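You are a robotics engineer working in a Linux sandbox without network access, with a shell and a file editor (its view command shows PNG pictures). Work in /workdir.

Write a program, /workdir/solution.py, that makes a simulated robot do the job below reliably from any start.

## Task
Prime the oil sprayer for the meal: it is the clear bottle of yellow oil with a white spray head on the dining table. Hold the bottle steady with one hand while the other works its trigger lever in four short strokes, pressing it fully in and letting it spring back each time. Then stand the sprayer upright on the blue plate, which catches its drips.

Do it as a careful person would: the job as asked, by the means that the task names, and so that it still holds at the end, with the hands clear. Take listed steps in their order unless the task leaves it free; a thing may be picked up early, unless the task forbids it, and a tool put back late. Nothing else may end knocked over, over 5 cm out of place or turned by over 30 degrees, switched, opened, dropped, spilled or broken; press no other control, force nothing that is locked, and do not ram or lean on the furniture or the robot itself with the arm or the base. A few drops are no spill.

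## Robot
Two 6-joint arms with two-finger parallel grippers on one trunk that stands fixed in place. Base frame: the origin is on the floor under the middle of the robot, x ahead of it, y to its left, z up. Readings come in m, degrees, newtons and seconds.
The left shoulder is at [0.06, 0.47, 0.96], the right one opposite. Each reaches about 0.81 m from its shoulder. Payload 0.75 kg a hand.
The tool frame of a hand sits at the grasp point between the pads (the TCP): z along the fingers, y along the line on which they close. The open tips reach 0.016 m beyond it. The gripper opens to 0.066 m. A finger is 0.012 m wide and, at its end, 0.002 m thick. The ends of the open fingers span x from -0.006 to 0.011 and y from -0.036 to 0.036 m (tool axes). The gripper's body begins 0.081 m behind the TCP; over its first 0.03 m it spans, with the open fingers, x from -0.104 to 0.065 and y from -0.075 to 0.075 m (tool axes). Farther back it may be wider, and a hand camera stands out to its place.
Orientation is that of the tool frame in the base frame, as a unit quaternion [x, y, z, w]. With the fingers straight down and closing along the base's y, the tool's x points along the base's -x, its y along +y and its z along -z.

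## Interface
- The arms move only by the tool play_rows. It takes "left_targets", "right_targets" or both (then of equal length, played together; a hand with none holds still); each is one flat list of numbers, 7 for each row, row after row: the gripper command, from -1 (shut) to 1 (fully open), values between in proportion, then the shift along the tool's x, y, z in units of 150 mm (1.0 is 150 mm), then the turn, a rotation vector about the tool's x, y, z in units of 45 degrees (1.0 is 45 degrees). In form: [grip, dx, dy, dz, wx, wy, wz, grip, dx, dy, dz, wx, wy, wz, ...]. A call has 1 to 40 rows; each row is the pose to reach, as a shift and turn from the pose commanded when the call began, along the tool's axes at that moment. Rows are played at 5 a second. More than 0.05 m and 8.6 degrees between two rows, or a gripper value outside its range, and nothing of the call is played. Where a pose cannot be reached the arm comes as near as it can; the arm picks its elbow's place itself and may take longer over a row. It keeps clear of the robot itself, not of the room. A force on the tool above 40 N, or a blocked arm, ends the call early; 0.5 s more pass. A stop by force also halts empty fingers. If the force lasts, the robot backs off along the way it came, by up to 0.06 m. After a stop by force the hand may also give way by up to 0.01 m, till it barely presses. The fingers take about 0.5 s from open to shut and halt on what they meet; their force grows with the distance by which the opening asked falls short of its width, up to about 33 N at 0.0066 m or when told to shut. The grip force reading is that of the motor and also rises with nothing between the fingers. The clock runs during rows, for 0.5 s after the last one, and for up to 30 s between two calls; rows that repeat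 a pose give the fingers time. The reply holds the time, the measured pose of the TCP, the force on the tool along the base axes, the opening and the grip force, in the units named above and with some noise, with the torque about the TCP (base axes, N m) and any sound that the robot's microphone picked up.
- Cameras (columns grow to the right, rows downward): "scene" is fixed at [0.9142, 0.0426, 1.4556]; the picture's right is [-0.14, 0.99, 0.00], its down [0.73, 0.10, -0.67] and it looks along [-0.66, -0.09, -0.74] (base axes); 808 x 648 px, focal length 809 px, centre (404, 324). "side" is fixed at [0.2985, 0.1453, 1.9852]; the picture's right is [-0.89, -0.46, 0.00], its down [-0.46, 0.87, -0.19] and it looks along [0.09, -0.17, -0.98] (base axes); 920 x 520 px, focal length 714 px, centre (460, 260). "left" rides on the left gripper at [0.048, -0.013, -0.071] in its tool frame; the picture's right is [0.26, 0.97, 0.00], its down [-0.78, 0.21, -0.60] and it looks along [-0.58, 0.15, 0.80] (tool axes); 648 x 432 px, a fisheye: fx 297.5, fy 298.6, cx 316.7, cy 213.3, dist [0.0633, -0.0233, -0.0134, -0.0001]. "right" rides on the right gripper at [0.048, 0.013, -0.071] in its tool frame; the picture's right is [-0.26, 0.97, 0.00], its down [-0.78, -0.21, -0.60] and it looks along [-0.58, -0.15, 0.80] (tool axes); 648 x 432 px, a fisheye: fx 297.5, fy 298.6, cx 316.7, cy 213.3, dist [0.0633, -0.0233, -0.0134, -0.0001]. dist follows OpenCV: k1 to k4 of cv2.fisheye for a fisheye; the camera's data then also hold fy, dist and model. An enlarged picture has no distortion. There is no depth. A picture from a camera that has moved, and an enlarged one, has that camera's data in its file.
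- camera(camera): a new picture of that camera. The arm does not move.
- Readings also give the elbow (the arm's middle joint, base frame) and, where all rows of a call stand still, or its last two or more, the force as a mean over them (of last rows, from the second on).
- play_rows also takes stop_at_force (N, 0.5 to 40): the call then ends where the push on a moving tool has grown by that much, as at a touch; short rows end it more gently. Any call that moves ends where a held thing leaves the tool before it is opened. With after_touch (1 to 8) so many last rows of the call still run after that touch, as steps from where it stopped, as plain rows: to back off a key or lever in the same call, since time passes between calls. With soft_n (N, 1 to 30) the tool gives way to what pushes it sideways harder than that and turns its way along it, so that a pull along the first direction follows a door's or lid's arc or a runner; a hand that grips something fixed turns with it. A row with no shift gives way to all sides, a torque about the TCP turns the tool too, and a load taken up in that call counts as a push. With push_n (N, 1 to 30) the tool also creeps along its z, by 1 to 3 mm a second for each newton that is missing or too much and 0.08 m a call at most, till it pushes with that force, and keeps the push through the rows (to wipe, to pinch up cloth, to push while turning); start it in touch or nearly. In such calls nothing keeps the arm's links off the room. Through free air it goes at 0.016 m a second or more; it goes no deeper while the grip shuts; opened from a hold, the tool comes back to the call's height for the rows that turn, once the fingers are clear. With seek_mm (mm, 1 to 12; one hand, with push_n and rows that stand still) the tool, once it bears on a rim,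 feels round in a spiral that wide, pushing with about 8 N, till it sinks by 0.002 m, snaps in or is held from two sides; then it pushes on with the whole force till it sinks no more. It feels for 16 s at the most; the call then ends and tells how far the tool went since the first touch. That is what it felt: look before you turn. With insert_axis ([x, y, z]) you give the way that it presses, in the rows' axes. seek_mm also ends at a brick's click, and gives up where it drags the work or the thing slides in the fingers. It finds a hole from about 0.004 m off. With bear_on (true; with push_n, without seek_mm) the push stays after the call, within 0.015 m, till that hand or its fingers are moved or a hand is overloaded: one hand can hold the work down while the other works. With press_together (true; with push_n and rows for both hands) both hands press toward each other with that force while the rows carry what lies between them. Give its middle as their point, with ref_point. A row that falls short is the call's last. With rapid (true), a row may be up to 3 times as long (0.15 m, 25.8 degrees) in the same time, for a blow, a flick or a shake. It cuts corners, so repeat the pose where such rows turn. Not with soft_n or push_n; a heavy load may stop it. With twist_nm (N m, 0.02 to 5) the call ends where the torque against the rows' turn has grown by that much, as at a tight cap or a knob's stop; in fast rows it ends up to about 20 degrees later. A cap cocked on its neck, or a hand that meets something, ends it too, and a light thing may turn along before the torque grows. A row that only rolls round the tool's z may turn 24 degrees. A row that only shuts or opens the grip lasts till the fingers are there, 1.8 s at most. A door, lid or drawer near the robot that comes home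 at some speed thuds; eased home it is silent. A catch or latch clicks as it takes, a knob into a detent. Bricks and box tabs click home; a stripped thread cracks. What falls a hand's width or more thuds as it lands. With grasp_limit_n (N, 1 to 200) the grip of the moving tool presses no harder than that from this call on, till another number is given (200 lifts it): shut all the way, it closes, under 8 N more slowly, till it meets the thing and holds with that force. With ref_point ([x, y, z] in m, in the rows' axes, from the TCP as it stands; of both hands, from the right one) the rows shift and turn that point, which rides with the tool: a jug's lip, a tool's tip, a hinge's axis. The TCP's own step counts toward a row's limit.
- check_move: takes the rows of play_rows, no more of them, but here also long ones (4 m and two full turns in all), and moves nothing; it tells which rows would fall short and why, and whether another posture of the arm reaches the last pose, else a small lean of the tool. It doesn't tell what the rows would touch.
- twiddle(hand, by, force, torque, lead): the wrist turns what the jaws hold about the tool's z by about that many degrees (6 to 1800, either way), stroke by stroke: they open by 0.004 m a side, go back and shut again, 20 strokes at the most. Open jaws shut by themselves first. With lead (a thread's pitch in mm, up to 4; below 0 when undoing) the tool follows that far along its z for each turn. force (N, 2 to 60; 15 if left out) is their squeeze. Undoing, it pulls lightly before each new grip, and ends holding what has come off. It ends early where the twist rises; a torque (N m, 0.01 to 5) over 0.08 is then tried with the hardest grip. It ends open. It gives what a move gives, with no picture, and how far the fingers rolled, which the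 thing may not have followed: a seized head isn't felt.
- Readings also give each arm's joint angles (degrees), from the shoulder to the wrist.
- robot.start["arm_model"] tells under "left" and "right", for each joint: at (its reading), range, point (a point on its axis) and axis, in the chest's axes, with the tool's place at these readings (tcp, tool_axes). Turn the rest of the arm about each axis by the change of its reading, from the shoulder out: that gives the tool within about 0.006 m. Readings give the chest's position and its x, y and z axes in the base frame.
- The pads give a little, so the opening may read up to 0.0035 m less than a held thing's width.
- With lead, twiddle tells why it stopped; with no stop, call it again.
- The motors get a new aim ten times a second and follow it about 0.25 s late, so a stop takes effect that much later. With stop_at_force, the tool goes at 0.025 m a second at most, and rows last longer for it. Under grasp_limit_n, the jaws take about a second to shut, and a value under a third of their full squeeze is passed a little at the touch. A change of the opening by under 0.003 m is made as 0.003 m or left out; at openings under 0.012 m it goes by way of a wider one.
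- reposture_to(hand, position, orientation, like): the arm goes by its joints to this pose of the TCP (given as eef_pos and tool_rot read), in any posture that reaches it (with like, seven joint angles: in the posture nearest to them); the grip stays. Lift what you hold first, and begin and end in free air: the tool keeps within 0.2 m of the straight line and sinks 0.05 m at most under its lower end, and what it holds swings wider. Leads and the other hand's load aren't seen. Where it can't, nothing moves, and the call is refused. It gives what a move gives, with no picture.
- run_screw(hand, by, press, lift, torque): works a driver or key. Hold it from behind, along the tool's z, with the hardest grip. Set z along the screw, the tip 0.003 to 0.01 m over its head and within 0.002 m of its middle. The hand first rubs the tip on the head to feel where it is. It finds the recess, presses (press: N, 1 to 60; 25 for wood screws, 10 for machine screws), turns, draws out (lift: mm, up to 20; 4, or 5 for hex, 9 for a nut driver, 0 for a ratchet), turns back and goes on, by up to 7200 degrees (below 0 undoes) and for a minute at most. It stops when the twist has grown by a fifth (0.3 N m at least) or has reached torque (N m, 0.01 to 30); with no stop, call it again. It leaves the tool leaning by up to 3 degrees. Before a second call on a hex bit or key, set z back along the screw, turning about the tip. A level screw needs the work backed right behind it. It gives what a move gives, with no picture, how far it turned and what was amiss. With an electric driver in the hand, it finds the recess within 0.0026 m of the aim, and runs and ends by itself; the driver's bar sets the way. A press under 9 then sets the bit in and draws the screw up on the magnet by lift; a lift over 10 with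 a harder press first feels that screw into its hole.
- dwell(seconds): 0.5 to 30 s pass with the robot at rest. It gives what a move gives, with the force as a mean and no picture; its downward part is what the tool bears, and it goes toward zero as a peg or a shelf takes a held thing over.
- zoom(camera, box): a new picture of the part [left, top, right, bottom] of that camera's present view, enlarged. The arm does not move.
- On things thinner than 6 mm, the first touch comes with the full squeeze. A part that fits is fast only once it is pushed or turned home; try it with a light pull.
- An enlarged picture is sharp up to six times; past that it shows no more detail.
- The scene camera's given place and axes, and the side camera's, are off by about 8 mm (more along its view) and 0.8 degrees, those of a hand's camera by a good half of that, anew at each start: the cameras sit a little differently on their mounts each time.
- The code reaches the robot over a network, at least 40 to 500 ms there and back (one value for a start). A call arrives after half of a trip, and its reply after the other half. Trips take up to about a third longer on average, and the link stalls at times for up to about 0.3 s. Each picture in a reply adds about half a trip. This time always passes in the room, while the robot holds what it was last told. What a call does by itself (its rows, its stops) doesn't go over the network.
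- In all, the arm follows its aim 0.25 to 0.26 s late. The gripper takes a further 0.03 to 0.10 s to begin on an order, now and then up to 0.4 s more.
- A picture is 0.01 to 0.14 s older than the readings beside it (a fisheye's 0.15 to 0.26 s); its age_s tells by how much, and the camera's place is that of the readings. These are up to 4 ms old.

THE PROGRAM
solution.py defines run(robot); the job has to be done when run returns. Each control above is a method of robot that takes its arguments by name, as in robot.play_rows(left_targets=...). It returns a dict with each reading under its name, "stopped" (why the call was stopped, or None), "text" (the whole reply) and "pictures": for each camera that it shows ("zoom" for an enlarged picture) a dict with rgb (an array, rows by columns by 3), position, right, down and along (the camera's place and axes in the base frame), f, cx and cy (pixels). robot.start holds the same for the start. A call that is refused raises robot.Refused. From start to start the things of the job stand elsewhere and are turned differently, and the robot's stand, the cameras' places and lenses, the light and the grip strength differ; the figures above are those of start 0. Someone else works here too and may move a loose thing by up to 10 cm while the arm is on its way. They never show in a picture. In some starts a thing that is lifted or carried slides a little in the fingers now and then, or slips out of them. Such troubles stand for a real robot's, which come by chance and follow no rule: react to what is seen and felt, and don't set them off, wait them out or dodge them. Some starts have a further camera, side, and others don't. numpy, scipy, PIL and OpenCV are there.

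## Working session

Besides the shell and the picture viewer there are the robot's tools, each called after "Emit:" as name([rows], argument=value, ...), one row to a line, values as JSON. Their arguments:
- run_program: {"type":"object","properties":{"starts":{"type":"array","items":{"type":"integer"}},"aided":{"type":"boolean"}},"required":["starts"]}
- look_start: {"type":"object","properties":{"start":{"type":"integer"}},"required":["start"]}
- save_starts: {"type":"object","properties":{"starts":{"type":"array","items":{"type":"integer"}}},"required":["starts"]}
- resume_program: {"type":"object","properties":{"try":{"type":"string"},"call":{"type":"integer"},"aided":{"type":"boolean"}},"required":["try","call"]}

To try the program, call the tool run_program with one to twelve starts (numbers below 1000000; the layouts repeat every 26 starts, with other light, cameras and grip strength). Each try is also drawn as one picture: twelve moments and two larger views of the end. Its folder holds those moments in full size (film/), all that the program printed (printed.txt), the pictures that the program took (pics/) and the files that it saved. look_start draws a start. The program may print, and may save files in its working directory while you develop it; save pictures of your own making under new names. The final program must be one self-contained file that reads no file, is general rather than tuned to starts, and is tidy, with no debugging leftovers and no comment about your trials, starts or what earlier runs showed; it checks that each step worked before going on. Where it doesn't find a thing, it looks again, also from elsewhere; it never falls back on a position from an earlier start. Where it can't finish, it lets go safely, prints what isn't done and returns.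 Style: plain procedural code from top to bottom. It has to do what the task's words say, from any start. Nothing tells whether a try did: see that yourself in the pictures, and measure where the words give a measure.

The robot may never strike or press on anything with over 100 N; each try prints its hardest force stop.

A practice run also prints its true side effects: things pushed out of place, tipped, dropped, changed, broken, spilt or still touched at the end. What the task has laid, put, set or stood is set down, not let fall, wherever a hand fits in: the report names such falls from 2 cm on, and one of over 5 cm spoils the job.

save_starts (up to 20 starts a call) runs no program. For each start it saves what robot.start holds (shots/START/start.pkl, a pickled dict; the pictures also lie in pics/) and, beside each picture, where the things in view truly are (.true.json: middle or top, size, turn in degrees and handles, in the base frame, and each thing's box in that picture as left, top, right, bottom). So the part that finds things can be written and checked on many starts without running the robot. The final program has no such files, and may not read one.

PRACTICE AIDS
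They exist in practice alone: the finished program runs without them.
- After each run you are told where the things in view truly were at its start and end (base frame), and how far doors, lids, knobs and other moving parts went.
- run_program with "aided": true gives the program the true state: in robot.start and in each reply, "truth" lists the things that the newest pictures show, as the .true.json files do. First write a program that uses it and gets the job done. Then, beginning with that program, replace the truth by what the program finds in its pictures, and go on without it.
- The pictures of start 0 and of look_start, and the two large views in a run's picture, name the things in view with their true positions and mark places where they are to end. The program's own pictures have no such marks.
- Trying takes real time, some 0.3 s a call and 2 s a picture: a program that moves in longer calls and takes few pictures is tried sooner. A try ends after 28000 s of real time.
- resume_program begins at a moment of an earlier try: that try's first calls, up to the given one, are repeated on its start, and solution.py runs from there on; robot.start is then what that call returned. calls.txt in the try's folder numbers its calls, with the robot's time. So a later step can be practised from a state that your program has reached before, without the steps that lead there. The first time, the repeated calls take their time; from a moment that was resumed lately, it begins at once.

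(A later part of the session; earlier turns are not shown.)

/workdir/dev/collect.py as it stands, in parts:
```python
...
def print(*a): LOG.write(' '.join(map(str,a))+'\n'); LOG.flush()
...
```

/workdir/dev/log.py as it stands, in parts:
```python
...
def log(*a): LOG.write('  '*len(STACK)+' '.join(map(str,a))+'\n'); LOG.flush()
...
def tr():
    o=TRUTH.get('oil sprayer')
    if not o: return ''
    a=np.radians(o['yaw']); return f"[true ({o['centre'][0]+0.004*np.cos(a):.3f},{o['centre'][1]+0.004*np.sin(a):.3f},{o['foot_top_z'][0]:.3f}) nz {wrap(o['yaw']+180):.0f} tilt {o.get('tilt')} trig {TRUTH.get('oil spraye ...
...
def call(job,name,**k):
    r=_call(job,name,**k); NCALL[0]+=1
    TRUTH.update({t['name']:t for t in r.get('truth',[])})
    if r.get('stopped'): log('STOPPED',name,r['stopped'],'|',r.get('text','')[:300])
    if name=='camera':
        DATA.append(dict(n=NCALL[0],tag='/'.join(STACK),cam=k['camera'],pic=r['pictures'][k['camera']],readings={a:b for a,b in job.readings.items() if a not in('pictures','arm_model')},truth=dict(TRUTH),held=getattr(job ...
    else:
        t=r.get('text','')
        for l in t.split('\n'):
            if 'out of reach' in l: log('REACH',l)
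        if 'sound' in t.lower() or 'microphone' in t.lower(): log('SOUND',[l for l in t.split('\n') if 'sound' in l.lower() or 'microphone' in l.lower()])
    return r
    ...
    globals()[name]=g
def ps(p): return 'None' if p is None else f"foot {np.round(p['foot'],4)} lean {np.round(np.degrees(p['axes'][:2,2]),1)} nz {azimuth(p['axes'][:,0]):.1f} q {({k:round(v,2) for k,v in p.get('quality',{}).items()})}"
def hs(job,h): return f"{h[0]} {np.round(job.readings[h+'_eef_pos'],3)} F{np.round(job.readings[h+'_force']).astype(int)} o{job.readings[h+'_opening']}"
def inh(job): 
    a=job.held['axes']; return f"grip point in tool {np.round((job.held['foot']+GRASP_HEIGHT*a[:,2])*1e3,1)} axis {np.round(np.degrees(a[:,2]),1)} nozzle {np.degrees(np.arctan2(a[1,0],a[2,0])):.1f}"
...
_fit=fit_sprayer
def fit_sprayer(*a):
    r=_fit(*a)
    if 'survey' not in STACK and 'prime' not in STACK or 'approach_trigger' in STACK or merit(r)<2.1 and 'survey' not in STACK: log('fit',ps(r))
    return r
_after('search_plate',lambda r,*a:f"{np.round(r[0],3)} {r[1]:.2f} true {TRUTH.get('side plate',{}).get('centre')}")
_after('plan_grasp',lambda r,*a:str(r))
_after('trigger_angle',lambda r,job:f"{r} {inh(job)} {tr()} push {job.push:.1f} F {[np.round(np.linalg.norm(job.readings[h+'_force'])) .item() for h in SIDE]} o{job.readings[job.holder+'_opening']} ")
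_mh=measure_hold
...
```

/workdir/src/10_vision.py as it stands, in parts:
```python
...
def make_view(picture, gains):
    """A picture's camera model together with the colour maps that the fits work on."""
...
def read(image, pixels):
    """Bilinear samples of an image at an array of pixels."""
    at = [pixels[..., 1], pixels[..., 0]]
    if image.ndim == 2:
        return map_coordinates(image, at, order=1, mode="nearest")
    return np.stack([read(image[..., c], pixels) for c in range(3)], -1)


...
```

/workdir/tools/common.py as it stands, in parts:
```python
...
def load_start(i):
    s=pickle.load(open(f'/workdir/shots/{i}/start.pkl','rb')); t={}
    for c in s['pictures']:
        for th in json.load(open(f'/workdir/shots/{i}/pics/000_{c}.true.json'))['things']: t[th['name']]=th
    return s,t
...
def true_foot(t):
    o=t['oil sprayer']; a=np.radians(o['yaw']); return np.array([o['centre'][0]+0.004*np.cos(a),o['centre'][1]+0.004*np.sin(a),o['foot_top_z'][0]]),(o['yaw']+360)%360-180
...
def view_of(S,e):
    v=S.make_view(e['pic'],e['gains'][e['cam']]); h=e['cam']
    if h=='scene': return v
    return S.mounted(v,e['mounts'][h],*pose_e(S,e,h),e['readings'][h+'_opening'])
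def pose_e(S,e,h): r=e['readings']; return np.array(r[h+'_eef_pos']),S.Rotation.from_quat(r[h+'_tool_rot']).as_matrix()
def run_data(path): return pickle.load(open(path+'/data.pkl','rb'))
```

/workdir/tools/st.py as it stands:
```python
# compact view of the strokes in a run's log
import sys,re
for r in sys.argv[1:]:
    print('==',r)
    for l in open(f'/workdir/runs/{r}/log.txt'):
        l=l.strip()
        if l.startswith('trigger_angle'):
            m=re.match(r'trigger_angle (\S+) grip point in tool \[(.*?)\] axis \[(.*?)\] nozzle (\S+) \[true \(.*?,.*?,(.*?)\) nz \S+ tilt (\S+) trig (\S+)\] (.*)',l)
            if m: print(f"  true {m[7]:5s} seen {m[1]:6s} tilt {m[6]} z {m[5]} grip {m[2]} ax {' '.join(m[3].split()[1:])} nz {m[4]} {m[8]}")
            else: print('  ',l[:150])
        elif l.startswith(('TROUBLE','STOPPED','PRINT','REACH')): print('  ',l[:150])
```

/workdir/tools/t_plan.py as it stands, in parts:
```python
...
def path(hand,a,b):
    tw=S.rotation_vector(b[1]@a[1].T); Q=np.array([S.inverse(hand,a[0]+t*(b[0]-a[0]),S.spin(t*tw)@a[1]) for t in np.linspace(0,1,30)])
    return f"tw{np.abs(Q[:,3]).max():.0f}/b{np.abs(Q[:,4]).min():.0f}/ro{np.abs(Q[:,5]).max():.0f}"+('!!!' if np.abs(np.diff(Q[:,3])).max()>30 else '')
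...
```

```bash
cd /workdir; sed -n 247,310p runs/026_start12/log.txt | grep -v search_ | cut -c1-250
```

```text
<grasp grip point in tool [-0.7  0.1  3.1] axis [-55.4   0.6 -14.7] nozzle 104.1 shift [-0.028  0.022  0.004] [true (0.559,-0.088,0.750) nz 179 tilt 0 trig -0.0]
>carry #158 [0.514 0.058 0.75 ] 82.5
  drive r [ 0.528 -0.078  0.905] F[ 6  3 -9] o0.0585 err [-2.7  0.4 -6.2] [-0.3  0.3  0.3] t321.8 [true (0.557,-0.086,0.789) nz 179 tilt 1 trig -0.0]
  drive r [ 0.531 -0.077  0.91 ] F[ 9  2 -8] o0.0585 err [ 0.7  1.1 -0.7] [0.2 0.1 0.1] t323.9 [true (0.561,-0.086,0.795) nz 179 tilt 0 trig -0.0]
  fit foot [ 0.5335 -0.0721  0.7981] lean [-1.  -0.9] nz -175.3 q {'oil': 0.68, 'head': 0.61, 'match': np.float64(1.18)}
  hold grip point in tool [-0.7  0.2  3.2] axis [-55.4   0.6 -14.7] nozzle 104.1 z0.794 [true (0.561,-0.086,0.795) nz 179 tilt 0 trig -0.0]
  drive r [ 0.518 -0.04   0.918] F[ 1 -1 -4] o0.0585 err [-0.4 -0.   6.8] [ 0.1 -0.2 -0. ] t327.5 [true (0.548,-0.049,0.803) nz 179 tilt 0 trig -0.0]
  drive r [ 0.519 -0.04   0.912] F[-4 -1 -5] o0.0585 err [-0.1 -0.   1.1] [-0.2 -0.2  0.1] t329.6 [true (0.549,-0.048,0.797) nz 179 tilt 0 trig -0.0]
  fit foot [ 0.5217 -0.0357  0.7998] lean [-1.3 -0.6] nz -174.8 q {'oil': 0.74, 'head': 0.64, 'match': np.float64(1.2)}
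  hold grip point in tool [-0.7  0.2  3.2] axis [-55.4   0.5 -14.7] nozzle 104.0 z0.796 [true (0.549,-0.048,0.797) nz 179 tilt 0 trig -0.0]
  drive r [ 0.507 -0.001  0.914] F[-6 -2 -2] o0.0585 err [-0.5  0.8  3.6] [ 0.4 -0.3  0. ] t333.2 [true (0.537,-0.009,0.794) nz 178 tilt 1 trig -0.0]
  fit foot [0.5098 0.0075 0.7953] lean [-1.4 -2.9] nz -174.2 q {'oil': 0.71, 'head': 0.74, 'match': np.float64(1.29)}
  hold grip point in tool [6.5 0.1 4.4] axis [-54.9   0.3 -16.4] nozzle 104.0 z0.792 [true (0.537,-0.009,0.794) nz 178 tilt 1 trig -0.0]
  drive r [0.494 0.038 0.917] F[-7 -6 -4] o0.0585 err [-1.5  0.4 -0.7] [0.2 0.2 0.3] t336.9 [true (0.525,0.030,0.798) nz 179 tilt 1 trig -0.0]
  fit foot [0.496  0.0419 0.7979] lean [-0.9 -1. ] nz -173.4 q {'oil': 0.67, 'head': 0.82, 'match': np.float64(1.3)}
  hold grip point in tool [6.6 0.1 4.3] axis [-54.9   0.3 -16.5] nozzle 103.9 z0.794 [true (0.525,0.030,0.798) nz 179 tilt 1 trig -0.0]
  drive r [0.484 0.077 0.92 ] F[ 1  1 -4] o0.0585 err [0.5 0.9 1.8] [ 0.2 -0.  -0. ] t340.5 [true (0.515,0.069,0.802) nz -180 tilt 0 trig -0.0]
  fit foot [0.4867 0.0822 0.8004] lean [-1.2 -1.4] nz -173.0 q {'oil': 0.6, 'head': 0.84, 'match': np.float64(1.29)}
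  hold grip point in tool [6.7 0.2 4.8] axis [-54.7   0.2 -17. ] nozzle 103.9 z0.797 [true (0.515,0.069,0.802) nz -180 tilt 0 trig -0.0]
>survey #170
<survey foot [0.514 0.076 0.75 ] nz -176 plate [0.514 0.058 0.75 ] obst 33 [true (0.516,0.069,0.802) nz -180 tilt 0 trig -0.0]
>prime #172
  >approach_trigger #172 left 1.0
    travel l [0.452 0.172 1.182] F[-1 -2  4] o0.0661 err [0.4 0.6 1.1] q[19.9, -3.1, 0.0, 101.8, -96.2, -47.7, 59.5] t349.6
    travel l [0.416 0.184 0.95 ] F[2 1 5] o0.0661 err [ 1.4 -0.6  3. ] q[20.0, 10.4, 0.0, 120.1, -96.4, -47.7, 60.0] t351.0
    fit foot [0.5253 0.0632 0.7953] lean [-3.2  1.9] nz -172.9 q {'oil': 0.69, 'head': 0.63, 'match': np.float64(1.57)}
    drive l [0.43  0.176 0.965] F[ 0 -1  0] o0.0661 err [-0.   0.1 -1.2] [0.3 0.1 0.3] t355.9 [true (0.516,0.069,0.802) nz 179 tilt 0 trig -0.0]
    drive l [0.435 0.133 0.967] F[ 3  1 -3] o0.0661 err [-0.5  0.3 -1.5] [-0.2  0.2  0.1] t359.1 [true (0.516,0.069,0.802) nz 179 tilt 0 trig -0.0]
    set_grip l [0.435 0.133 0.967] F[ 1  0 -1] o0.0 [true (0.516,0.069,0.802) nz 179 tilt 0 trig -0.0]
  <approach_trigger [0.4462 0.0517 0.9751]
  trigger_angle 0.5 grip point in tool [6.7 0.3 4.9] axis [-54.7   0.2 -16.9] nozzle 102.6 [true (0.516,0.069,0.802) nz 179 tilt 0 trig -0.0] push 8.0 F [2.0, 4.0] o0.0585 
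  drive l [0.445 0.051 0.975] F[-3  2 -2] o0.0 err [-1.5 -1.5 -0.5] [ 0.   0.3 -0.4] t365.8 [true (0.516,0.069,0.802) nz 179 tilt 0 trig -0.0]
  >stroke #182 left 1.0
    trigger_angle 10.25 grip point in tool [4.3 0.3 4.8] axis [-55.6   0.3 -13.8] nozzle 102.6 [true (0.518,0.069,0.801) nz 179 tilt 2 trig 10.7] push 8.0 F [12.0, 25.0] o0.0585 
    trigger_angle 10.75 grip point in tool [4.3 0.3 4.8] axis [-55.9   0.1 -12.8] nozzle 102.3 [true (0.518,0.068,0.800) nz 179 tilt 3 trig 11.5] push 10.3 F [15.0, 16.0] o0.0585 
    trigger_angle 14.25 grip point in tool [4.4 0.1 4.3] axis [-56.3  -0.1 -10.8] nozzle 101.9 [true (0.518,0.069,0.799) nz 179 tilt 5 trig 14.6] push 13.2 F [17.0, 27.0] o0.0585 
    trigger_angle 17.0 grip point in tool [4.2 0.2 4.5] axis [-56.6  -0.5  -8.8] nozzle 102.3 [true (0.517,0.070,0.798) nz 178 tilt 7 trig 17.2] push 15.5 F [19.0, 19.0] o0.0585 
    trigger_angle 19.75 grip point in tool [4.1 0.3 4.4] axis [-56.9  -0.8  -7. ] nozzle 102.8 [true (0.517,0.070,0.798) nz 178 tilt 9 trig 19.8] push 17.5 F [25.0, 23.0] o0.0585 
    trigger_angle 20.25 grip point in tool [3.9 0.3 4.2] axis [-57.   -1.3  -5.5] nozzle 102.3 [true (0.518,0.070,0.798) nz 177 tilt 11 trig 20.0] push 19.5 F [18.0, 20.0] o0.0585 
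  trigger_angle -4.0 grip point in tool [4.  0.4 5.1] axis [-56.7  -1.2  -8.5] nozzle 101.2 [true (0.517,0.069,0.797) nz 179 tilt 7 trig -0.0] push 19.5 F [9.0, 11.0] o0.0585 
  drive l [0.445 0.064 0.974] F[-8  2 -1] o0.0 err [-3.2 -0.6 -3.7] [ 0.4  0.5 -0.7] t387.1 [true (0.517,0.069,0.798) nz 179 tilt 7 trig -0.0]
  drive l [0.448 0.064 0.978] F[ 2 -2  0] o0.0 err [-0.3 -1.   1. ] [-0.1 -0.1 -0. ] t389.2 [true (0.517,0.069,0.798) nz 179 tilt 7 trig -0.0]
  >stroke #198 left 1.0
    trigger_angle 20.25 grip point in tool [3.6 0.3 4.2] axis [-57.2  -1.9   1.7] nozzle 100.2 [true (0.517,0.072,0.797) nz 176 tilt 18 trig 20.0] push 19.5 F [27.0, 29.0] o0.0588 
  trigger_angle -0.25 grip point in tool [3.8 0.3 4.2] axis [-57.3  -2.   -1.1] nozzle 100.4 [true (0.518,0.070,0.797) nz 177 tilt 16 trig -0.0] push 19.5 F [10.0, 20.0] o0.0585 
PRINT Starting again: the bottle has slid in the fingers
>withdraw #202 left
  drive l [0.432 0.154 0.98 ] F[ 3 -1  0] o0.0 err [-0.7 -1.3  2.3] [ 0.  -0.4 -0.4] t398.2 [true (0.518,0.071,0.799) nz 177 tilt 15 trig -0.0]
  travel l [0.424 0.157 1.21 ] F[ 0  0 -8] o0.0 err [-2.5 -0.1  3.6] q[20.2, 0.6, 0.0, 106.9, -67.5, -65.3, 28.0] t399.6
  set_grip l [0.425 0.158 1.212] F[-1  0 -8] o0.0661 [true (0.518,0.071,0.799) nz 177 tilt 15 trig -0.0]
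>set_down #205
  drive r [0.485 0.075 0.905] F[ 0 -1 -4] o0.0585 err [-0.8 -1.1 -3.6] [-0.2  0.3 -0.1] t404.2 [true (0.517,0.070,0.783) nz 177 tilt 16 trig -0.0]
  drive r [0.484 0.076 0.891] F[ 2  4 -4] o0.0585 err [-1.6 -0.2 -2.1] [-0.3  0.5 -0.2] t406.7 [true (0.516,0.071,0.768) nz 177 tilt 16 trig -0.0]
  drive r [0.483 0.076 0.88 ] F[-6 -4 -2] o0.0585 err [-3.4 -0.2  0.8] [-0.1  0.2  0.2] t409.2 [true (0.515,0.071,0.757) nz 177 tilt 16 trig -0.0]
  drive r [0.485 0.077 0.876] F[6 5 0] o0.0585 err [-0.7  1.3  8.4] [ 0.7 -0.1 -0. ] t411.7 [true (0.517,0.072,0.753) nz 177 tilt 16 trig -0.0]
  travel r [0.485 0.077 0.876] F[2 1 1] o0.0585 err [-0.1 -0.  -0. ] q[41.8, 54.5, 0.0, 67.0, -75.3, -40.1, 57.4] t412.8
  set_grip r [0.485 0.077 0.877] F[-7 -6  2] o0.0661 [true (0.531,0.209,0.738) nz 162 tilt 100 trig -0.0]
>withdraw #211 right
  drive r [ 0.473 -0.013  0.871] F[-4 -2 -2] o0.0661 err [-0.1 -1.  -5.5] [-0.7  0.1  0. ] t418.4 [true (0.531,0.209,0.737) nz 162 tilt 100 trig -0.0]
  travel r [ 0.482 -0.006  1.098] F[ 0  0 -8] o0.0661 err [ 0.8  0.5 -4.3] q[34.7, 27.0, 0.0, 83.3, -70.6, -48.9, 43.8] t419.8
>survey #213
```

```bash
cd /workdir; grep -n "PRINT\|STOPPED\|^>\|^<\|^plan" runs/026_start24/log.txt | sed 's/np.float64//g; s/np.int64//g' | head -70 | cut -c1-200; python tools/st.py 026_start13 026_start10 026_start24| cut -c1-150
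```

```text
1:>survey #0
8:<survey foot [ 0.516 -0.146  0.75 ] nz 84 plate [0.508 0.068 0.75 ] obst 55 [true (0.519,-0.135,0.750) nz 85 tilt 0 trig -0.0]
9:plan_grasp namespace(hand='right', grasp=(-5), foot=array([ 0.51371028, -0.09189807,  0.75      ]), direction=(77.5), final=True, cost=(1.8112738978470901))
10:>grasp #5 right -5
25:<grasp grip point in tool [-2.5 -0.3 -0.6] axis [-55.3  -1.3 -15.1] nozzle 91.0 shift [ 0.008 -0.003 -0.011] [true (0.519,-0.138,0.750) nz 85 tilt 1 trig -0.0]
26:>carry #18 [ 0.514 -0.092  0.75 ] 77.5
39:>survey #26
43:<survey foot [ 0.501 -0.09   0.75 ] nz -80 plate [0.508 0.068 0.75 ] obst 39 [true (0.503,-0.082,0.784) nz 169 tilt 3 trig -0.0]
44:>prime #28
78:>carry #70 [0.523 0.064 0.75 ] 60
94:>survey #80
99:<survey foot [0.525 0.096 0.75 ] nz 148 plate [0.522 0.096 0.75 ] obst 1 [true (0.513,0.077,0.790) nz 150 tilt 2 trig -0.0]
100:>set_down #83
107:>withdraw #89 right
110:>survey #91
116:<survey foot [0.503 0.048 0.75 ] nz -84 plate [0.508 0.068 0.75 ] obst 83 [true (0.516,0.077,0.755) nz 150 tilt 0 trig -0.0]
117:plan_grasp namespace(hand='left', grasp=(-85), foot=array([0.508, 0.068, 0.75 ]), direction=(-90), final=True, cost=(0.0))
118:>grasp #95 left -85
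122:PRINT Starting again: the sprayer is not where it was
123:>withdraw #98 left
126:>survey #100
132:<survey foot [0.503 0.048 0.75 ] nz -84 plate [0.508 0.068 0.75 ] obst 83 [true (0.516,0.077,0.755) nz 150 tilt 0 trig -0.0]
133:plan_grasp namespace(hand='left', grasp=(-85), foot=array([0.508, 0.068, 0.75 ]), direction=(-90), final=True, cost=(0.0))
134:>grasp #104 left -85
138:PRINT Starting again: the sprayer is not where it was
139:>withdraw #107 left
142:>survey #109
148:<survey foot [0.503 0.048 0.75 ] nz -84 plate [0.508 0.068 0.75 ] obst 76 [true (0.516,0.077,0.755) nz 150 tilt 0 trig -0.0]
149:plan_grasp namespace(hand='left', grasp=(-85), foot=array([0.508, 0.068, 0.75 ]), direction=(-90), final=True, cost=(0.0))
150:>grasp #113 left -85
168:<grasp grip point in tool [ 1.6 -0.  -0.2] axis [-55.4  -0.2 -14.7] nozzle -138.2 shift [ 0.002  0.024 -0.005] [true (0.514,0.077,0.755) nz 149 tilt 0 trig -0.0]
169:>carry #129 [0.508 0.068 0.75 ] -85
176:>survey #133
183:<survey foot [0.494 0.118 0.75 ] nz -80 plate [0.476 0.062 0.75 ] obst 29 [true (0.520,0.096,0.800) nz 149 tilt 0 trig -0.0]
184:>carry #138 [0.49  0.012 0.75 ] -85
194:>survey #144
206:<survey foot [0.477 0.083 0.75 ] nz -76 plate [0.48  0.086 0.75 ] obst 44 [true (0.504,0.039,0.801) nz 149 tilt 0 trig -0.0]
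207:>set_down #153
215:>withdraw #160 left
218:>survey #162
225:<survey foot [0.494 0.005 0.75 ] nz -84 plate [0.508 0.068 0.75 ] obst 73 [true (0.508,0.038,0.755) nz 149 tilt 0 trig -0.0]
226:plan_grasp namespace(hand='left', grasp=(-80), foot=array([0.508, 0.068, 0.75 ]), direction=(-90), final=True, cost=(0.0))
227:>grasp #167 left -80
242:<grasp grip point in tool [-2.7 -0.1 -1.7] axis [-55.   -1.2 -16. ] nozzle -143.2 shift [ 0.003  0.024 -0.003] [true (0.505,0.038,0.755) nz 149 tilt 0 trig -0.0]
243:>carry #180 [0.508 0.068 0.75 ] -80
254:>survey #187
264:<survey foot [0.503 0.066 0.75 ] nz -88 plate [0.482 0.016 0.75 ] obst 98 [true (0.519,0.100,0.802) nz 148 tilt 0 trig -0.0]
265:>carry #192 [0.487 0.016 0.75 ] -80
275:>survey #198
283:<survey foot [0.482 0.074 0.75 ] nz -76 plate [0.476 0.078 0.75 ] obst 30 [true (0.500,0.049,0.804) nz 148 tilt 0 trig -0.0]
284:>set_down #204
292:>withdraw #211 left
295:>survey #213
302:<survey foot [0.488 0.016 0.75 ] nz -84 plate [0.508 0.068 0.75 ] obst 78 [true (0.502,0.047,0.755) nz 149 tilt 0 trig -0.0]
303:plan_grasp namespace(hand='left', grasp=(-85), foot=array([0.508, 0.068, 0.75 ]), direction=(-90), final=True, cost=(0.0))
304:>grasp #218 left -85
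319:<grasp grip point in tool [-3.4  0.1 -0.1] axis [-55.2  -0.4 -15.5] nozzle -140.7 shift [ 0.003  0.024 -0.004] [true (0.499,0.046,0.755) nz 146 tilt 0 trig -0.0]
320:>carry #231 [0.508 0.068 0.75 ] -85
331:>survey #238
341:<survey foot [0.506 0.065 0.75 ] nz -168 plate [0.49  0.032 0.75 ] obst 101 [true (0.521,0.099,0.802) nz 146 tilt 1 trig -0.0]
342:>carry #243 [0.494 0.034 0.75 ] -85
348:>survey #246
356:<survey foot [0.489 0.096 0.75 ] nz -72 plate [0.472 0.078 0.75 ] obst 27 [true (0.506,0.063,0.804) nz 146 tilt 1 trig -0.0]
357:>carry #252 [0.477 0.014 0.75 ] -85
363:>survey #255
375:<survey foot [0.46  0.086 0.75 ] nz -72 plate [0.478 0.084 0.75 ] obst 42 [true (0.489,0.044,0.799) nz 145 tilt 1 trig -0.0]
376:>carry #264 [0.494 0.011 0.75 ] -85
382:>survey #267
394:<survey foot [0.48 0.08 0.75] nz -72 plate [0.476 0.084 0.75 ] obst 46 [true (0.506,0.041,0.803) nz 146 tilt 1 trig -0.0]
395:>set_down #276
== 026_start13
  true -0.0  seen -0.25  tilt 1 z 0.797 grip -5.4  0.   2.9 ax -0.5 -17.2 nz -91.8 push 8.0 F [4.0, 4.0] o0.0593
  true 10.4  seen 10.75  tilt 2 z 0.797 grip -5.5 -0.1  2.8 ax -0.8 -16.8 nz -91.4 push 8.0 F [10.0, 4.0] o0.0593
  true 11.4  seen 11.0   tilt 2 z 0.798 grip -5.4 -0.1  2.9 ax -0.8 -16.4 nz -89.9 push 10.2 F [11.0, 11.0] o0.0593
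  true 14.5  seen 13.5   tilt 2 z 0.798 grip -5.3 -0.1  2.8 ax -0.8 -16.3 nz -88.9 push 13.0 F [19.0, 25.0] o0.0593
  true 19.2  seen 18.5   tilt 2 z 0.798 grip -5.3 -0.1  2.7 ax -0.8 -16.3 nz -88.6 push 15.5 F [17.0, 28.0] o0.0593
  true 20.0  seen 19.25  tilt 2 z 0.798 grip -5.6 -0.4  4.7 ax -0.4 -14.3 nz -88.2 push 17.5 F [16.0, 24.0] o0.0593
  true -0.0  seen 9.75   tilt 2 z 0.797 grip -5.7 -0.4  4.1 ax -0.3 -16.5 nz -88.5 push 17.5 F [5.0, 8.0] o0.0592
   PRINT Starting again: the trigger has not sprung back
  true -0.0  seen -1.75  tilt 0 z 0.797 grip -1.8  0.  -1.3 ax -0.4 -16.4 nz -86.5 push 17.5 F [6.0, 6.0] o0.0576
  true 20.0  seen 19.5   tilt 2 z 0.797 grip -2.1  0.4 -1.3 ax 0.9 -14.2 nz -86.8 push 17.5 F [27.0, 31.0] o0.0576
  true 20.0  seen 19.5   tilt 3 z 0.797 grip -2.4  0.5 -1.5 ax 1.6 -14.2 nz -87.1 push 19.5 F [17.0, 21.0] o0.0576
  true -0.0  seen -2.5   tilt 2 z 0.797 grip -2.4  0.4 -1.4 ax 1.6 -14.5 nz -87.2 push 19.5 F [10.0, 13.0] o0.0576
  true 20.0  seen 19.75  tilt 2 z 0.799 grip -2.2  0.5 -1.8 ax 1.6 -14.4 nz -87.4 push 19.5 F [25.0, 17.0] o0.0576
  true -0.0  seen -2.5   tilt 2 z 0.798 grip -2.4  0.5 -1.5 ax 1.7 -14.5 nz -87.4 push 19.5 F [5.0, 15.0] o0.0576
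  true 20.0  seen 19.5   tilt 2 z 0.800 grip -2.2  0.6 -1.8 ax 1.6 -14.3 nz -87.5 push 19.5 F [21.0, 26.0] o0.0576
  true -0.0  seen -2.5   tilt 2 z 0.798 grip -2.4  0.4 -1.5 ax 1.7 -14.5 nz -87.6 push 19.5 F [7.0, 11.0] o0.0576
   PRINT The sprayer is primed and stands on the blue plate.
== 026_start10
   STOPPED play_rows stopped in row 6 (right hand): the held thing left the tool; the commanded pose is now the measured one | t: 27.3
   PRINT Starting again: a move of the right hand was stopped: stopped in row 6 (right hand): the held thing left the tool; the commanded pose is now 
   STOPPED play_rows stopped in row 7 (right hand): the held thing left the tool; the commanded pose is now the measured one | t: 66.2
   PRINT Starting again: a move of the right hand was stopped: stopped in row 7 (right hand): the held thing left the tool; the commanded pose is now 
  true -0.0  seen -2.75  tilt 4 z 0.781 grip -0.4  0.4 -0.6 ax 1. -14.7 nz 87.6 push 8.0 F [4.0, 5.0] o0.0571
  true 10.8  seen 10.0   tilt 4 z 0.781 grip -0.5  0.4 -0.6 ax 1. -14.7 nz 87.7 push 8.0 F [8.0, 8.0] o0.0571
  true 11.3  seen 10.75  tilt 4 z 0.782 grip -0.4  0.4 -0.6 ax 1. -14.7 nz 87.3 push 10.4 F [10.0, 7.0] o0.0571
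  true 13.2  seen 12.25  tilt 4 z 0.782 grip -0.6  0.2 -0.8 ax 0.4 -14.7 nz 87.3 push 13.3 F [15.0, 9.0] o0.0571
  true 17.7  seen 17.0   tilt 5 z 0.781 grip -1.2 -0.1 -1.3 ax -1.1 -14.6 nz 87.6 push 16.4 F [14.0, 12.0] o0.0571
  true 19.4  seen 19.0   tilt 5 z 0.781 grip -1.3 -0.1 -1.5 ax -1.5 -14.6 nz 87.9 push 18.4 F [18.0, 19.0] o0.0571
  true 20.0  seen 19.75  tilt 5 z 0.782 grip -1.5 -0.1 -1.6 ax -1.8 -14.5 nz 88.2 push 20.4 F [26.0, 21.0] o0.0571
  true -0.0  seen -2.0   tilt 5 z 0.780 grip -1.6 -0.1 -1.8 ax -2.1 -15. nz 88.9 push 20.4 F [11.0, 9.0] o0.0571
  true 20.0  seen 19.75  tilt 5 z 0.783 grip -1.6 -0.2 -1.8 ax -2.2 -14.7 nz 88.5 push 20.4 F [20.0, 29.0] o0.0571
  true -0.0  seen -2.25  tilt 5 z 0.781 grip -1.6 -0.2 -1.8 ax -2.2 -15. nz 89.0 push 20.4 F [14.0, 4.0] o0.0571
  true 20.0  seen 19.75  tilt 6 z 0.782 grip -1.6 -0.2 -1.8 ax -2.4 -14.6 nz 88.4 push 20.4 F [28.0, 20.0] o0.0571
  true -0.0  seen -2.25  tilt 5 z 0.781 grip -1.6 -0.2 -1.9 ax -2.4 -15.3 nz 89.0 push 20.4 F [3.0, 8.0] o0.0571
  true 20.0  seen 19.75  tilt 6 z 0.783 grip -1.6 -0.2 -1.9 ax -2.5 -14.8 nz 88.3 push 20.4 F [23.0, 23.0] o0.0571
  true -0.0  seen -2.25  tilt 5 z 0.782 grip -1.6 -0.2 -2.  ax -2.5 -15.4 nz 89.0 push 20.4 F [4.0, 4.0] o0.0571
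   PRINT The sprayer is primed and stands on the blue plate.
== 026_start24
  true -0.0  seen 1.75   tilt 3 z 0.785 grip -2.9 -0.1 -0.4 ax -0.9 -15.2 nz 91.5 push 8.0 F [1.0, 4.0] o0.0572
  true 8.5   seen 8.75   tilt 3 z 0.785 grip -2.9 -0.1 -0.3 ax -0.9 -15.1 nz 91.2 push 8.0 F [13.0, 11.0] o0.0572
  true 8.8   seen 9.75   tilt 3 z 0.786 grip -2.9 -0.1 -0.4 ax -0.9 -15.2 nz 91.1 push 10.7 F [19.0, 13.0] o0.0572
  true 13.2  seen 13.75  tilt 3 z 0.786 grip -3.  -0.2 -0.4 ax -1.2 -14.9 nz 91.6 push 14.0 F [20.0, 21.0] o0.0572
  true 15.7  seen 16.25  tilt 3 z 0.786 grip -3.1 -0.2 -0.5 ax -1.6 -14.8 nz 91.9 push 16.6 F [16.0, 14.0] o0.0574
  true 16.5  seen 17.5   tilt 4 z 0.786 grip -3.4 -0.4 -0.6 ax -2. -14.6 nz 92.4 push 18.6 F [26.0, 22.0] o0.0576
  true 17.4  seen 18.5   tilt 4 z 0.786 grip -3.6 -0.4 -0.7 ax -2.5 -14.5 nz 92.6 push 20.6 F [31.0, 23.0] o0.0576
  true 18.5  seen 19.25  tilt 5 z 0.786 grip -3.9 -0.5 -0.8 ax -3.2 -14.1 nz 93.1 push 22.6 F [21.0, 21.0] o0.058
  true -0.0  seen 2.0    tilt 4 z 0.784 grip -4.  -0.5 -1.  ax -3.5 -15.6 nz 93.2 push 22.6 F [9.0, 10.0] o0.058
  true 20.0  seen 20.5   tilt 8 z 0.786 grip -4.4 -0.8 -1.  ax -4.6 -12.8 nz 93.3 push 22.6 F [30.0, 26.0] o0.0588
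  true -0.0  seen 1.75   tilt 5 z 0.785 grip -4.8 -0.8 -1.3 ax -5.3 -14.9 nz 93.5 push 22.6 F [16.0, 7.0] o0.0586
  true 20.0  seen 20.75  tilt 9 z 0.786 grip -4.8 -0.9 -1.1 ax -5.8 -11.7 nz 93.2 push 22.6 F [26.0, 25.0] o0.0588
  true -0.0  seen 1.75   tilt 6 z 0.786 grip -5.1 -0.9 -1.4 ax -5.8 -14.3 nz 93.3 push 22.6 F [9.0, 4.0] o0.0588
  true 20.0  seen 20.75  tilt 9 z 0.787 grip -5.1 -0.7  0.4 ax -6. -8.9 nz 93.6 push 22.6 F [39.0, 24.0] o0.0588
  true -0.0  seen 2.0    tilt 7 z 0.785 grip -5.  -0.9 -1.4 ax -6. -13.3 nz 93.4 push 22.6 F [9.0, 8.0] o0.0588
   PRINT Starting again: the sprayer is not where it was
   PRINT Starting again: the sprayer is not where it was
   PRINT Starting again: the sprayer is not where it was
   PRINT Not done: 0 of 4 strokes are missing, and the sprayer is not seen standing on the blue plate.
```

```bash
cd /workdir; for r in runs/02[0-4]_*; do echo $r $(grep -h "^FINGER_WEDGE\|^PRESS_HEIGHT\|^PRESS_OVERLAP" $r/solution.py); done; ls runs/*/data.pkl | tr '\n' ' '
```

```text
runs/020_start0 PRESS_HEIGHT = 0.178 PRESS_OVERLAP = 0.004 FINGER_WEDGE = 12
runs/020_start3 PRESS_HEIGHT = 0.178 PRESS_OVERLAP = 0.004 FINGER_WEDGE = 12
runs/020_start8 PRESS_HEIGHT = 0.178 PRESS_OVERLAP = 0.004 FINGER_WEDGE = 12
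runs/021_start0 PRESS_HEIGHT = 0.176 PRESS_OVERLAP = 0.004 FINGER_WEDGE = 12
runs/021_start10 PRESS_HEIGHT = 0.176 PRESS_OVERLAP = 0.004 FINGER_WEDGE = 12
runs/021_start12 PRESS_HEIGHT = 0.176 PRESS_OVERLAP = 0.004 FINGER_WEDGE = 12
runs/021_start24 PRESS_HEIGHT = 0.176 PRESS_OVERLAP = 0.004 FINGER_WEDGE = 12
runs/021_start25 PRESS_HEIGHT = 0.176 PRESS_OVERLAP = 0.004 FINGER_WEDGE = 12
runs/021_start4 PRESS_HEIGHT = 0.176 PRESS_OVERLAP = 0.004 FINGER_WEDGE = 12
runs/021_start6 PRESS_HEIGHT = 0.176 PRESS_OVERLAP = 0.004 FINGER_WEDGE = 12
runs/021_start8 PRESS_HEIGHT = 0.176 PRESS_OVERLAP = 0.004 FINGER_WEDGE = 12
runs/022_start25
runs/023_start25
runs/024_start25 PRESS_HEIGHT = 0.176 PRESS_OVERLAP = 0.004 FINGER_WEDGE = 12
runs/008_start0/data.pkl runs/008_start1/data.pkl runs/008_start10/data.pkl runs/008_start11/data.pkl runs/008_start2/data.pkl runs/008_start3/data.pkl runs/008_start4/data.pkl runs/008_start5/data.pkl runs/008_start6/data.pkl runs/008_start7/data.pkl runs/008_start8/data.pkl runs/008_start9/data.pkl runs/009_start10/data.pkl runs/009_start12/data.pkl runs/009_start13/data.pkl runs/009_start14/data.pkl runs/009_start15/data.pkl runs/009_start16/data.pkl runs/009_start17/data.pkl runs/009_start18/data.pkl runs/009_start19/data.pkl runs/009_start20/data.pkl runs/009_start21/data.pkl runs/009_start22/data.pkl runs/010_start0/data.pkl runs/011_start0/data.pkl runs/015_start0/data.pkl runs/015_start2/data.pkl runs/015_start3/data.pkl runs/015_start4/data.pkl runs/017_start0/data.pkl runs/017_start13/data.pkl runs/017_start18/data.pkl runs/017_start3/data.pkl runs/017_start6/data.pkl runs/017_start8/data.pkl runs/020_start0/data.pkl runs/020_start3/data.pkl runs/020_start8/data.pkl runs/021_start0/data.pkl runs/021_start10/data.pkl runs/021_start12/data.pkl runs/021_start24/data.pkl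 runs/021_start25/data.pkl runs/021_start4/data.pkl runs/021_start6/data.pkl runs/021_start8/data.pkl runs/024_start25/data.pkl 
```

View /workdir/runs/026_start24/film.png

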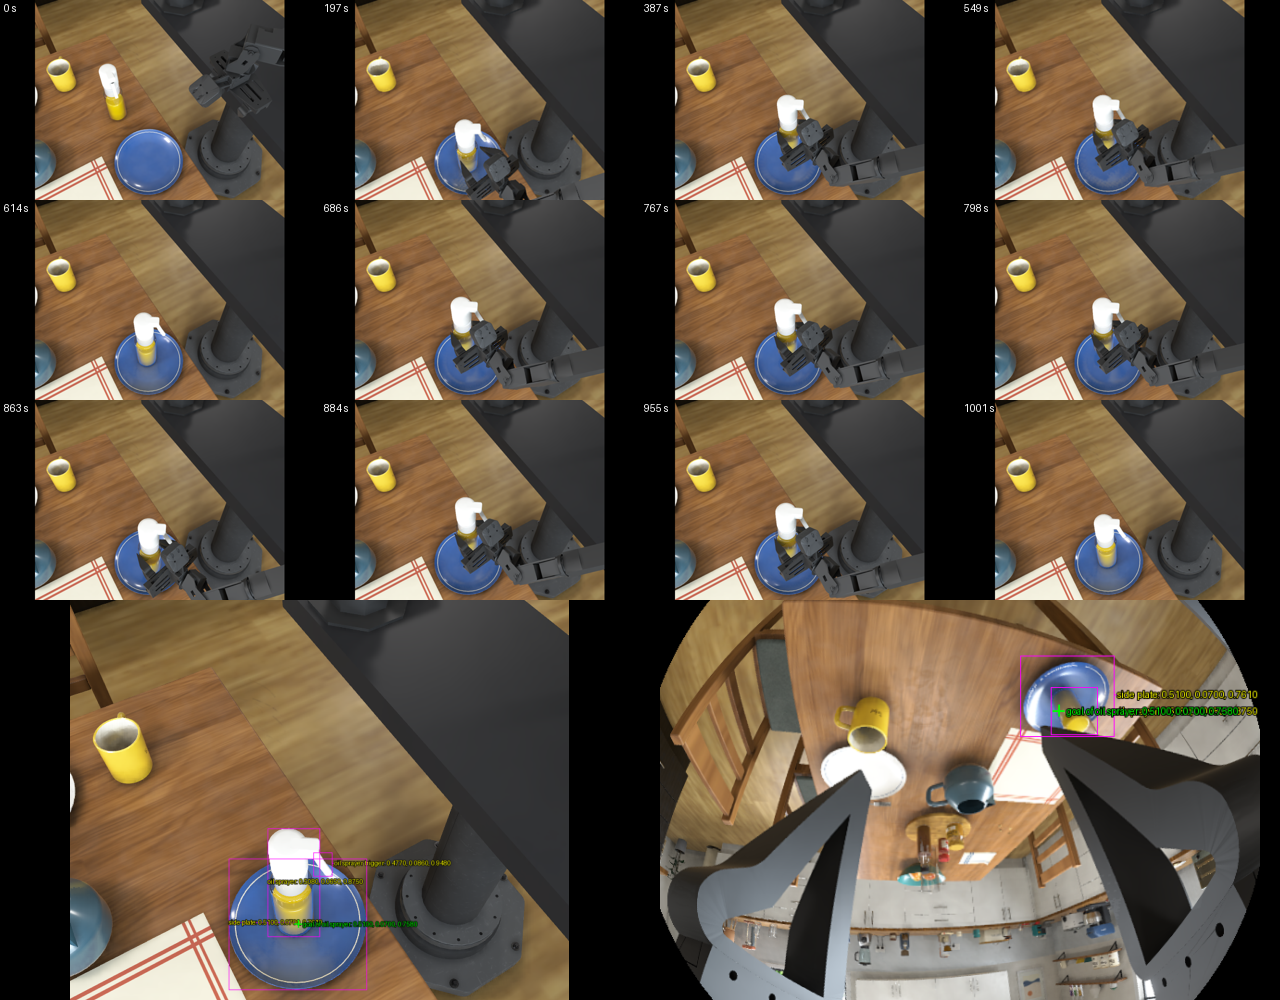

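```bash
cd /workdir; df -h . | tail -1; sed -n '94,122p;176,183p' runs/026_start24/log.txt | sed 's/np.float64//g; s/np.int64//g' | cut -c1-220; python - <<'EOF'
import sys; sys.path.insert(0,'tools')
from common import *
for i in range(26):
    s,t=load_start(i); p=s['pictures']['scene']; pl=np.array(t['side plate']['centre']); d=np.array(p['position'])-pl
    print(i,np.round(p['position'],2),'elev',round(np.degrees(np.arctan2(d[2],np.hypot(d[0],d[1])))),'dist',round(np.linalg.norm(d),2),'f',round(p['f']),p['rgb'].shape[:2])
EOF
```

```text
/dev/vda        252G  2.2G   79G   3% /
>survey #80
  travel l [0.299 0.284 1.187] F[10 -7  9] o0.0656 err [-1.8  2.6  5.9] q[40.0, -18.7, 0.0, 86.7, -3.2, 93.1, 10.2] t119.4
  search_sprayer None
  search_sprayer foot [0.5311 0.0918 0.789 ] lean [-2.   1.1] nz 0.0 q {'oil': 0.56, 'head': 0.78, 'match': (1.49)}
  search_plate [0.522 0.096 0.75 ] 0.71 true [0.51, 0.07, 0.761]
<survey foot [0.525 0.096 0.75 ] nz 148 plate [0.522 0.096 0.75 ] obst 1 [true (0.513,0.077,0.790) nz 150 tilt 2 trig -0.0]
>set_down #83
  drive r [0.531 0.065 0.88 ] F[ 0  0 -2] o0.0586 err [-0.7 -0.  -0.1] [-0.4 -0.   0.1] t124.0 [true (0.513,0.077,0.778) nz 150 tilt 2 trig -0.0]
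  drive r [0.532 0.064 0.868] F[-3 -4 -2] o0.0586 err [ 0.8 -0.8  0.4] [ 0.1  0.1 -0. ] t126.2 [true (0.514,0.076,0.767) nz 150 tilt 2 trig -0.0]
  drive r [0.532 0.066 0.856] F[ 5  5 -5] o0.0586 err [ 0.2  0.5 -0. ] [ 0.2  0.2 -0.3] t128.4 [true (0.514,0.078,0.755) nz 150 tilt 2 trig -0.0]
  drive r [0.534 0.066 0.856] F[ 3  1 -1] o0.0586 err [ 2.2  1.5 11.6] [ 1.  -0.9 -0. ] t130.7 [true (0.515,0.079,0.755) nz 150 tilt 1 trig -0.0]
  travel r [0.534 0.066 0.855] F[-4 -3  1] o0.0586 err [ 0.  -0.1 -0.3] q[45.1, 55.7, 0.0, 69.5, -32.9, -23.4, 20.2] t131.5
  set_grip r [0.534 0.066 0.856] F[0 0 1] o0.066 [true (0.516,0.077,0.755) nz 150 tilt 0 trig -0.0]
>withdraw #89 right
  drive r [ 0.486 -0.011  0.852] F[ 2  1 -2] o0.066 err [-0.6 -1.  -3.5] [-0.4  0.1  0. ] t136.2 [true (0.516,0.077,0.755) nz 150 tilt 0 trig -0.0]
  travel r [ 0.49  -0.005  1.104] F[ -2  -3 -10] o0.066 err [-0.5  1.3 -0.5] q[42.6, 23.1, 0.0, 93.9, -25.0, -37.8, 8.8] t137.4
>survey #91
  travel r [ 0.3   -0.283  1.189] F[ 1  2 -8] o0.066 err [-1.5 -2.2  7.4] q[40.1, -18.9, 0.0, 86.6, -3.3, 92.8, 9.9] t140.7
  search_sprayer foot [0.5004 0.0413 0.7346] lean [ 5.  11.7] nz -0.5 q {'oil': 0.6, 'head': 0.61, 'match': (1.54)}
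  search_sprayer None
  search_sprayer foot [0.5372 0.097  0.7512] lean [-2.3 -0.7] nz -0.0 q {'oil': 0.46, 'head': 0.77, 'match': (1.5)}
  search_plate [0.508 0.068 0.75 ] 0.71 true [0.51, 0.07, 0.761]
<survey foot [0.503 0.048 0.75 ] nz -84 plate [0.508 0.068 0.75 ] obst 83 [true (0.516,0.077,0.755) nz 150 tilt 0 trig -0.0]
plan_grasp namespace(hand='left', grasp=(-85), foot=array([0.508, 0.068, 0.75 ]), direction=(-90), final=True, cost=(0.0))
>grasp #95 left -85
  travel l [0.529 0.178 1.09 ] F[-2 -1  4] o0.0656 err [0.3 0.6 0. ] q[14.8, 16.1, 0.0, 89.1, -102.3, -56.1, 56.5] t147.6
  travel l [0.492 0.188 0.884] F[4 1 5] o0.0656 err [0.9 0.4 1.5] q[14.8, 31.6, 0.0, 100.5, -102.1, -56.3, 56.4] t148.6
  fit foot [0.5033 0.0584 0.7299] lean [-1.1  3.3] nz -84.0 q {'oil': 0.45, 'head': 0.59, 'match': (1.4)}
PRINT Starting again: the sprayer is not where it was
>survey #133
  search_sprayer None
  search_sprayer None
  travel r [ 0.351 -0.298  1.183] F[-13  -6 -16] o0.066 err [ 0.1 -0.6  1.8] q[29.1, -3.3, 0.0, 70.1, 2.6, 107.5, -29.5] t211.0
  search_sprayer None
  search_sprayer foot [0.5053 0.1449 0.7732] lean [-0.1 -6.9] nz 0.0 q {'oil': 0.78, 'head': 0.59, 'match': (1.55)}
  search_plate [0.476 0.062 0.75 ] 0.59 true [0.51, 0.07, 0.761]
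<survey foot [0.494 0.118 0.75 ] nz -80 plate [0.476 0.062 0.75 ] obst 29 [true (0.520,0.096,0.800) nz 149 tilt 0 trig -0.0]
0 [0.91 0.04 1.46] elev 60 dist 0.8 f 809 (648, 808)
1 [0.97 0.18 1.41] elev 55 dist 0.79 f 765 (648, 808)
2 [1.35 0.05 1.5 ] elev 41 dist 1.12 f 890 (648, 808)
3 [0.42 0.84 1.6 ] elev 48 dist 1.14 f 890 (648, 808)
4 [ 0.24 -0.99  1.51] elev 34 dist 1.32 f 890 (648, 808)
5 [0.85 0.43 1.41] elev 55 dist 0.8 f 844 (648, 808)
6 [0.96 0.37 1.3 ] elev 46 dist 0.74 f 890 (648, 808)
7 [ 1.33 -0.87  1.66] elev 36 dist 1.54 f 890 (648, 808)
8 [0.56 0.55 1.44] elev 57 dist 0.8 f 822 (648, 808)
9 [ 1.32 -0.89  1.66] elev 34 dist 1.59 f 890 (648, 808)
10 [ 0.74 -0.73  1.75] elev 52 dist 1.25 f 890 (648, 808)
11 [0.99 0.62 1.54] elev 46 dist 1.09 f 890 (648, 808)
12 [ 0.87 -0.87  1.47] elev 35 dist 1.23 f 890 (648, 808)
13 [0.21 0.73 1.32] elev 44 dist 0.79 f 738 (648, 808)
14 [ 0.88 -0.58  1.81] elev 56 dist 1.28 f 890 (648, 808)
15 [0.9  0.36 1.37] elev 54 dist 0.76 f 890 (648, 808)
16 [0.68 0.42 1.43] elev 53 dist 0.84 f 816 (648, 808)
17 [-0.03 -0.76  1.6 ] elev 40 dist 1.3 f 717 (648, 808)
18 [ 1.33 -0.75  1.77] elev 39 dist 1.61 f 890 (648, 808)
19 [ 1.   -0.1   1.42] elev 56 dist 0.8 f 861 (648, 808)
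20 [0.88 0.36 1.37] elev 51 dist 0.79 f 764 (648, 808)
21 [ 0.73 -0.44  1.48] elev 56 dist 0.87 f 836 (648, 808)
22 [ 1.08 -0.16  1.68] elev 52 dist 1.17 f 640 (648, 808)
23 [1.04 0.51 1.64] elev 51 dist 1.14 f 890 (648, 808)
24 [0.64 0.36 1.59] elev 69 dist 0.89 f 890 (648, 808)
25 [ 0.23 -0.91  1.64] elev 40 dist 1.39 f 579 (648, 808)
```

```bash
cd /workdir; python - <<'EOF'
s=open('dev/log.py').read()
s=s.replace("        DATA.append(dict(n=NCALL[0],","        pic=dict(r['pictures'][k['camera']]); cv2.imwrite(f'd{len(DATA):03d}.png',pic.pop('rgb')[:,:,::-1],[cv2.IMWRITE_PNG_COMPRESSION,1]); log(f'pic {len(DATA)}',k['camera']) if 0 else None\n        DATA.append(dict(n=NCALL[0],")
s=s.replace("pic=r['pictures'][k['camera']],readings","pic=pic,readings")
s=s.replace("def ps(p): return 'None' if p is None else f\"foot","def ps(p): return f'[{len(DATA)-1}] None' if p is None else f\"[{len(DATA)-1}] foot")
s=s.replace("{k:round(v,2) for k,v in p.get('quality',{}).items()}","[round(float(v),2) for v in p.get('quality',{}).values()]")
s=s.replace("""lambda r,job:f"{r} {inh(job)} {tr()} push""","""lambda r,job:f"{r} {inh(job)} {tr()} [{len(DATA)-1}] push""")
s=s.replace("lambda r,*a:str(r))","lambda r,*a:str(r).replace('np.float64','').replace('np.int64',''))")
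s=s.replace("""    r=_fit(*a)
""","""    r=_fit(*a); DATA[-1].setdefault('fits',[]).append(dict(start=a[1],args=a[2:],result=r))
""")
open('dev/log.py','w').write(s)
s=open('tools/common.py').read()
s=s.replace("def run_data(path): return pickle.load(open(path+'/data.pkl','rb'))","""def run_data(path):
    D=pickle.load(open(path+'/data.pkl','rb'))
    for i,e in enumerate(D):
        if isinstance(e,dict) and 'pic' in e and 'rgb' not in e['pic']: e['file']=f'{path}/d{i:03d}.png'
    return D
def pic_of(e): return dict(e['pic'],rgb=cv2.imread(e['file'])[:,:,::-1].copy()) if 'file' in e else e['pic']""")
s=s.replace("v=S.make_view(e['pic'],e['gains'][e['cam']]); h=e['cam']","v=S.make_view(pic_of(e),e['gains'][e['cam']]); h=e['cam']")
open('tools/common.py','w').write(s)
EOF
cat tools/show.py; python - <<'EOF'
import sys; sys.path.insert(0,'tools')
from common import *
for r in sorted(glob.glob('runs/02*/data.pkl')):
    D=run_data(r[:-9]); out=[]
    for i,e in enumerate(D):
        f,_=true_foot(e['truth']); p=np.array(e['truth']['side plate']['centre'])
        if np.linalg.norm((f-p)[:2])<.06 and 'survey' in e['tag']: out.append(f"{i}{e['cam'][0]}")
    print(r,len(D),out)
EOF
```

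```text
# show.py run_dir [indices...] : montage of the pictures the program took
import sys; sys.path.insert(0,'/workdir/tools')
from common import *
D=pickle.load(open(sys.argv[1]+'/data.pkl','rb'))
idx=[int(a) for a in sys.argv[2:]]
if not idx:
    for i,e in enumerate(D): print(i,e['n'],e['tag'],e['cam'])
else:
    ims=[]
    for i in idx:
        im=cv2.resize(D[i]['pic']['rgb'][:,:,::-1],(648,432)); cv2.putText(im,f"{i} {D[i]['cam']}",(5,20),0,.6,(0,0,255),2); ims.append(im)
    montage(ims,min(2 if len(ims)<5 else 3,len(ims)),'/tmp/a.png')Traceback (most recent call last):
  File "<stdin>", line 6, in <module>
TypeError: tuple indices must be integers or slices, not str
```

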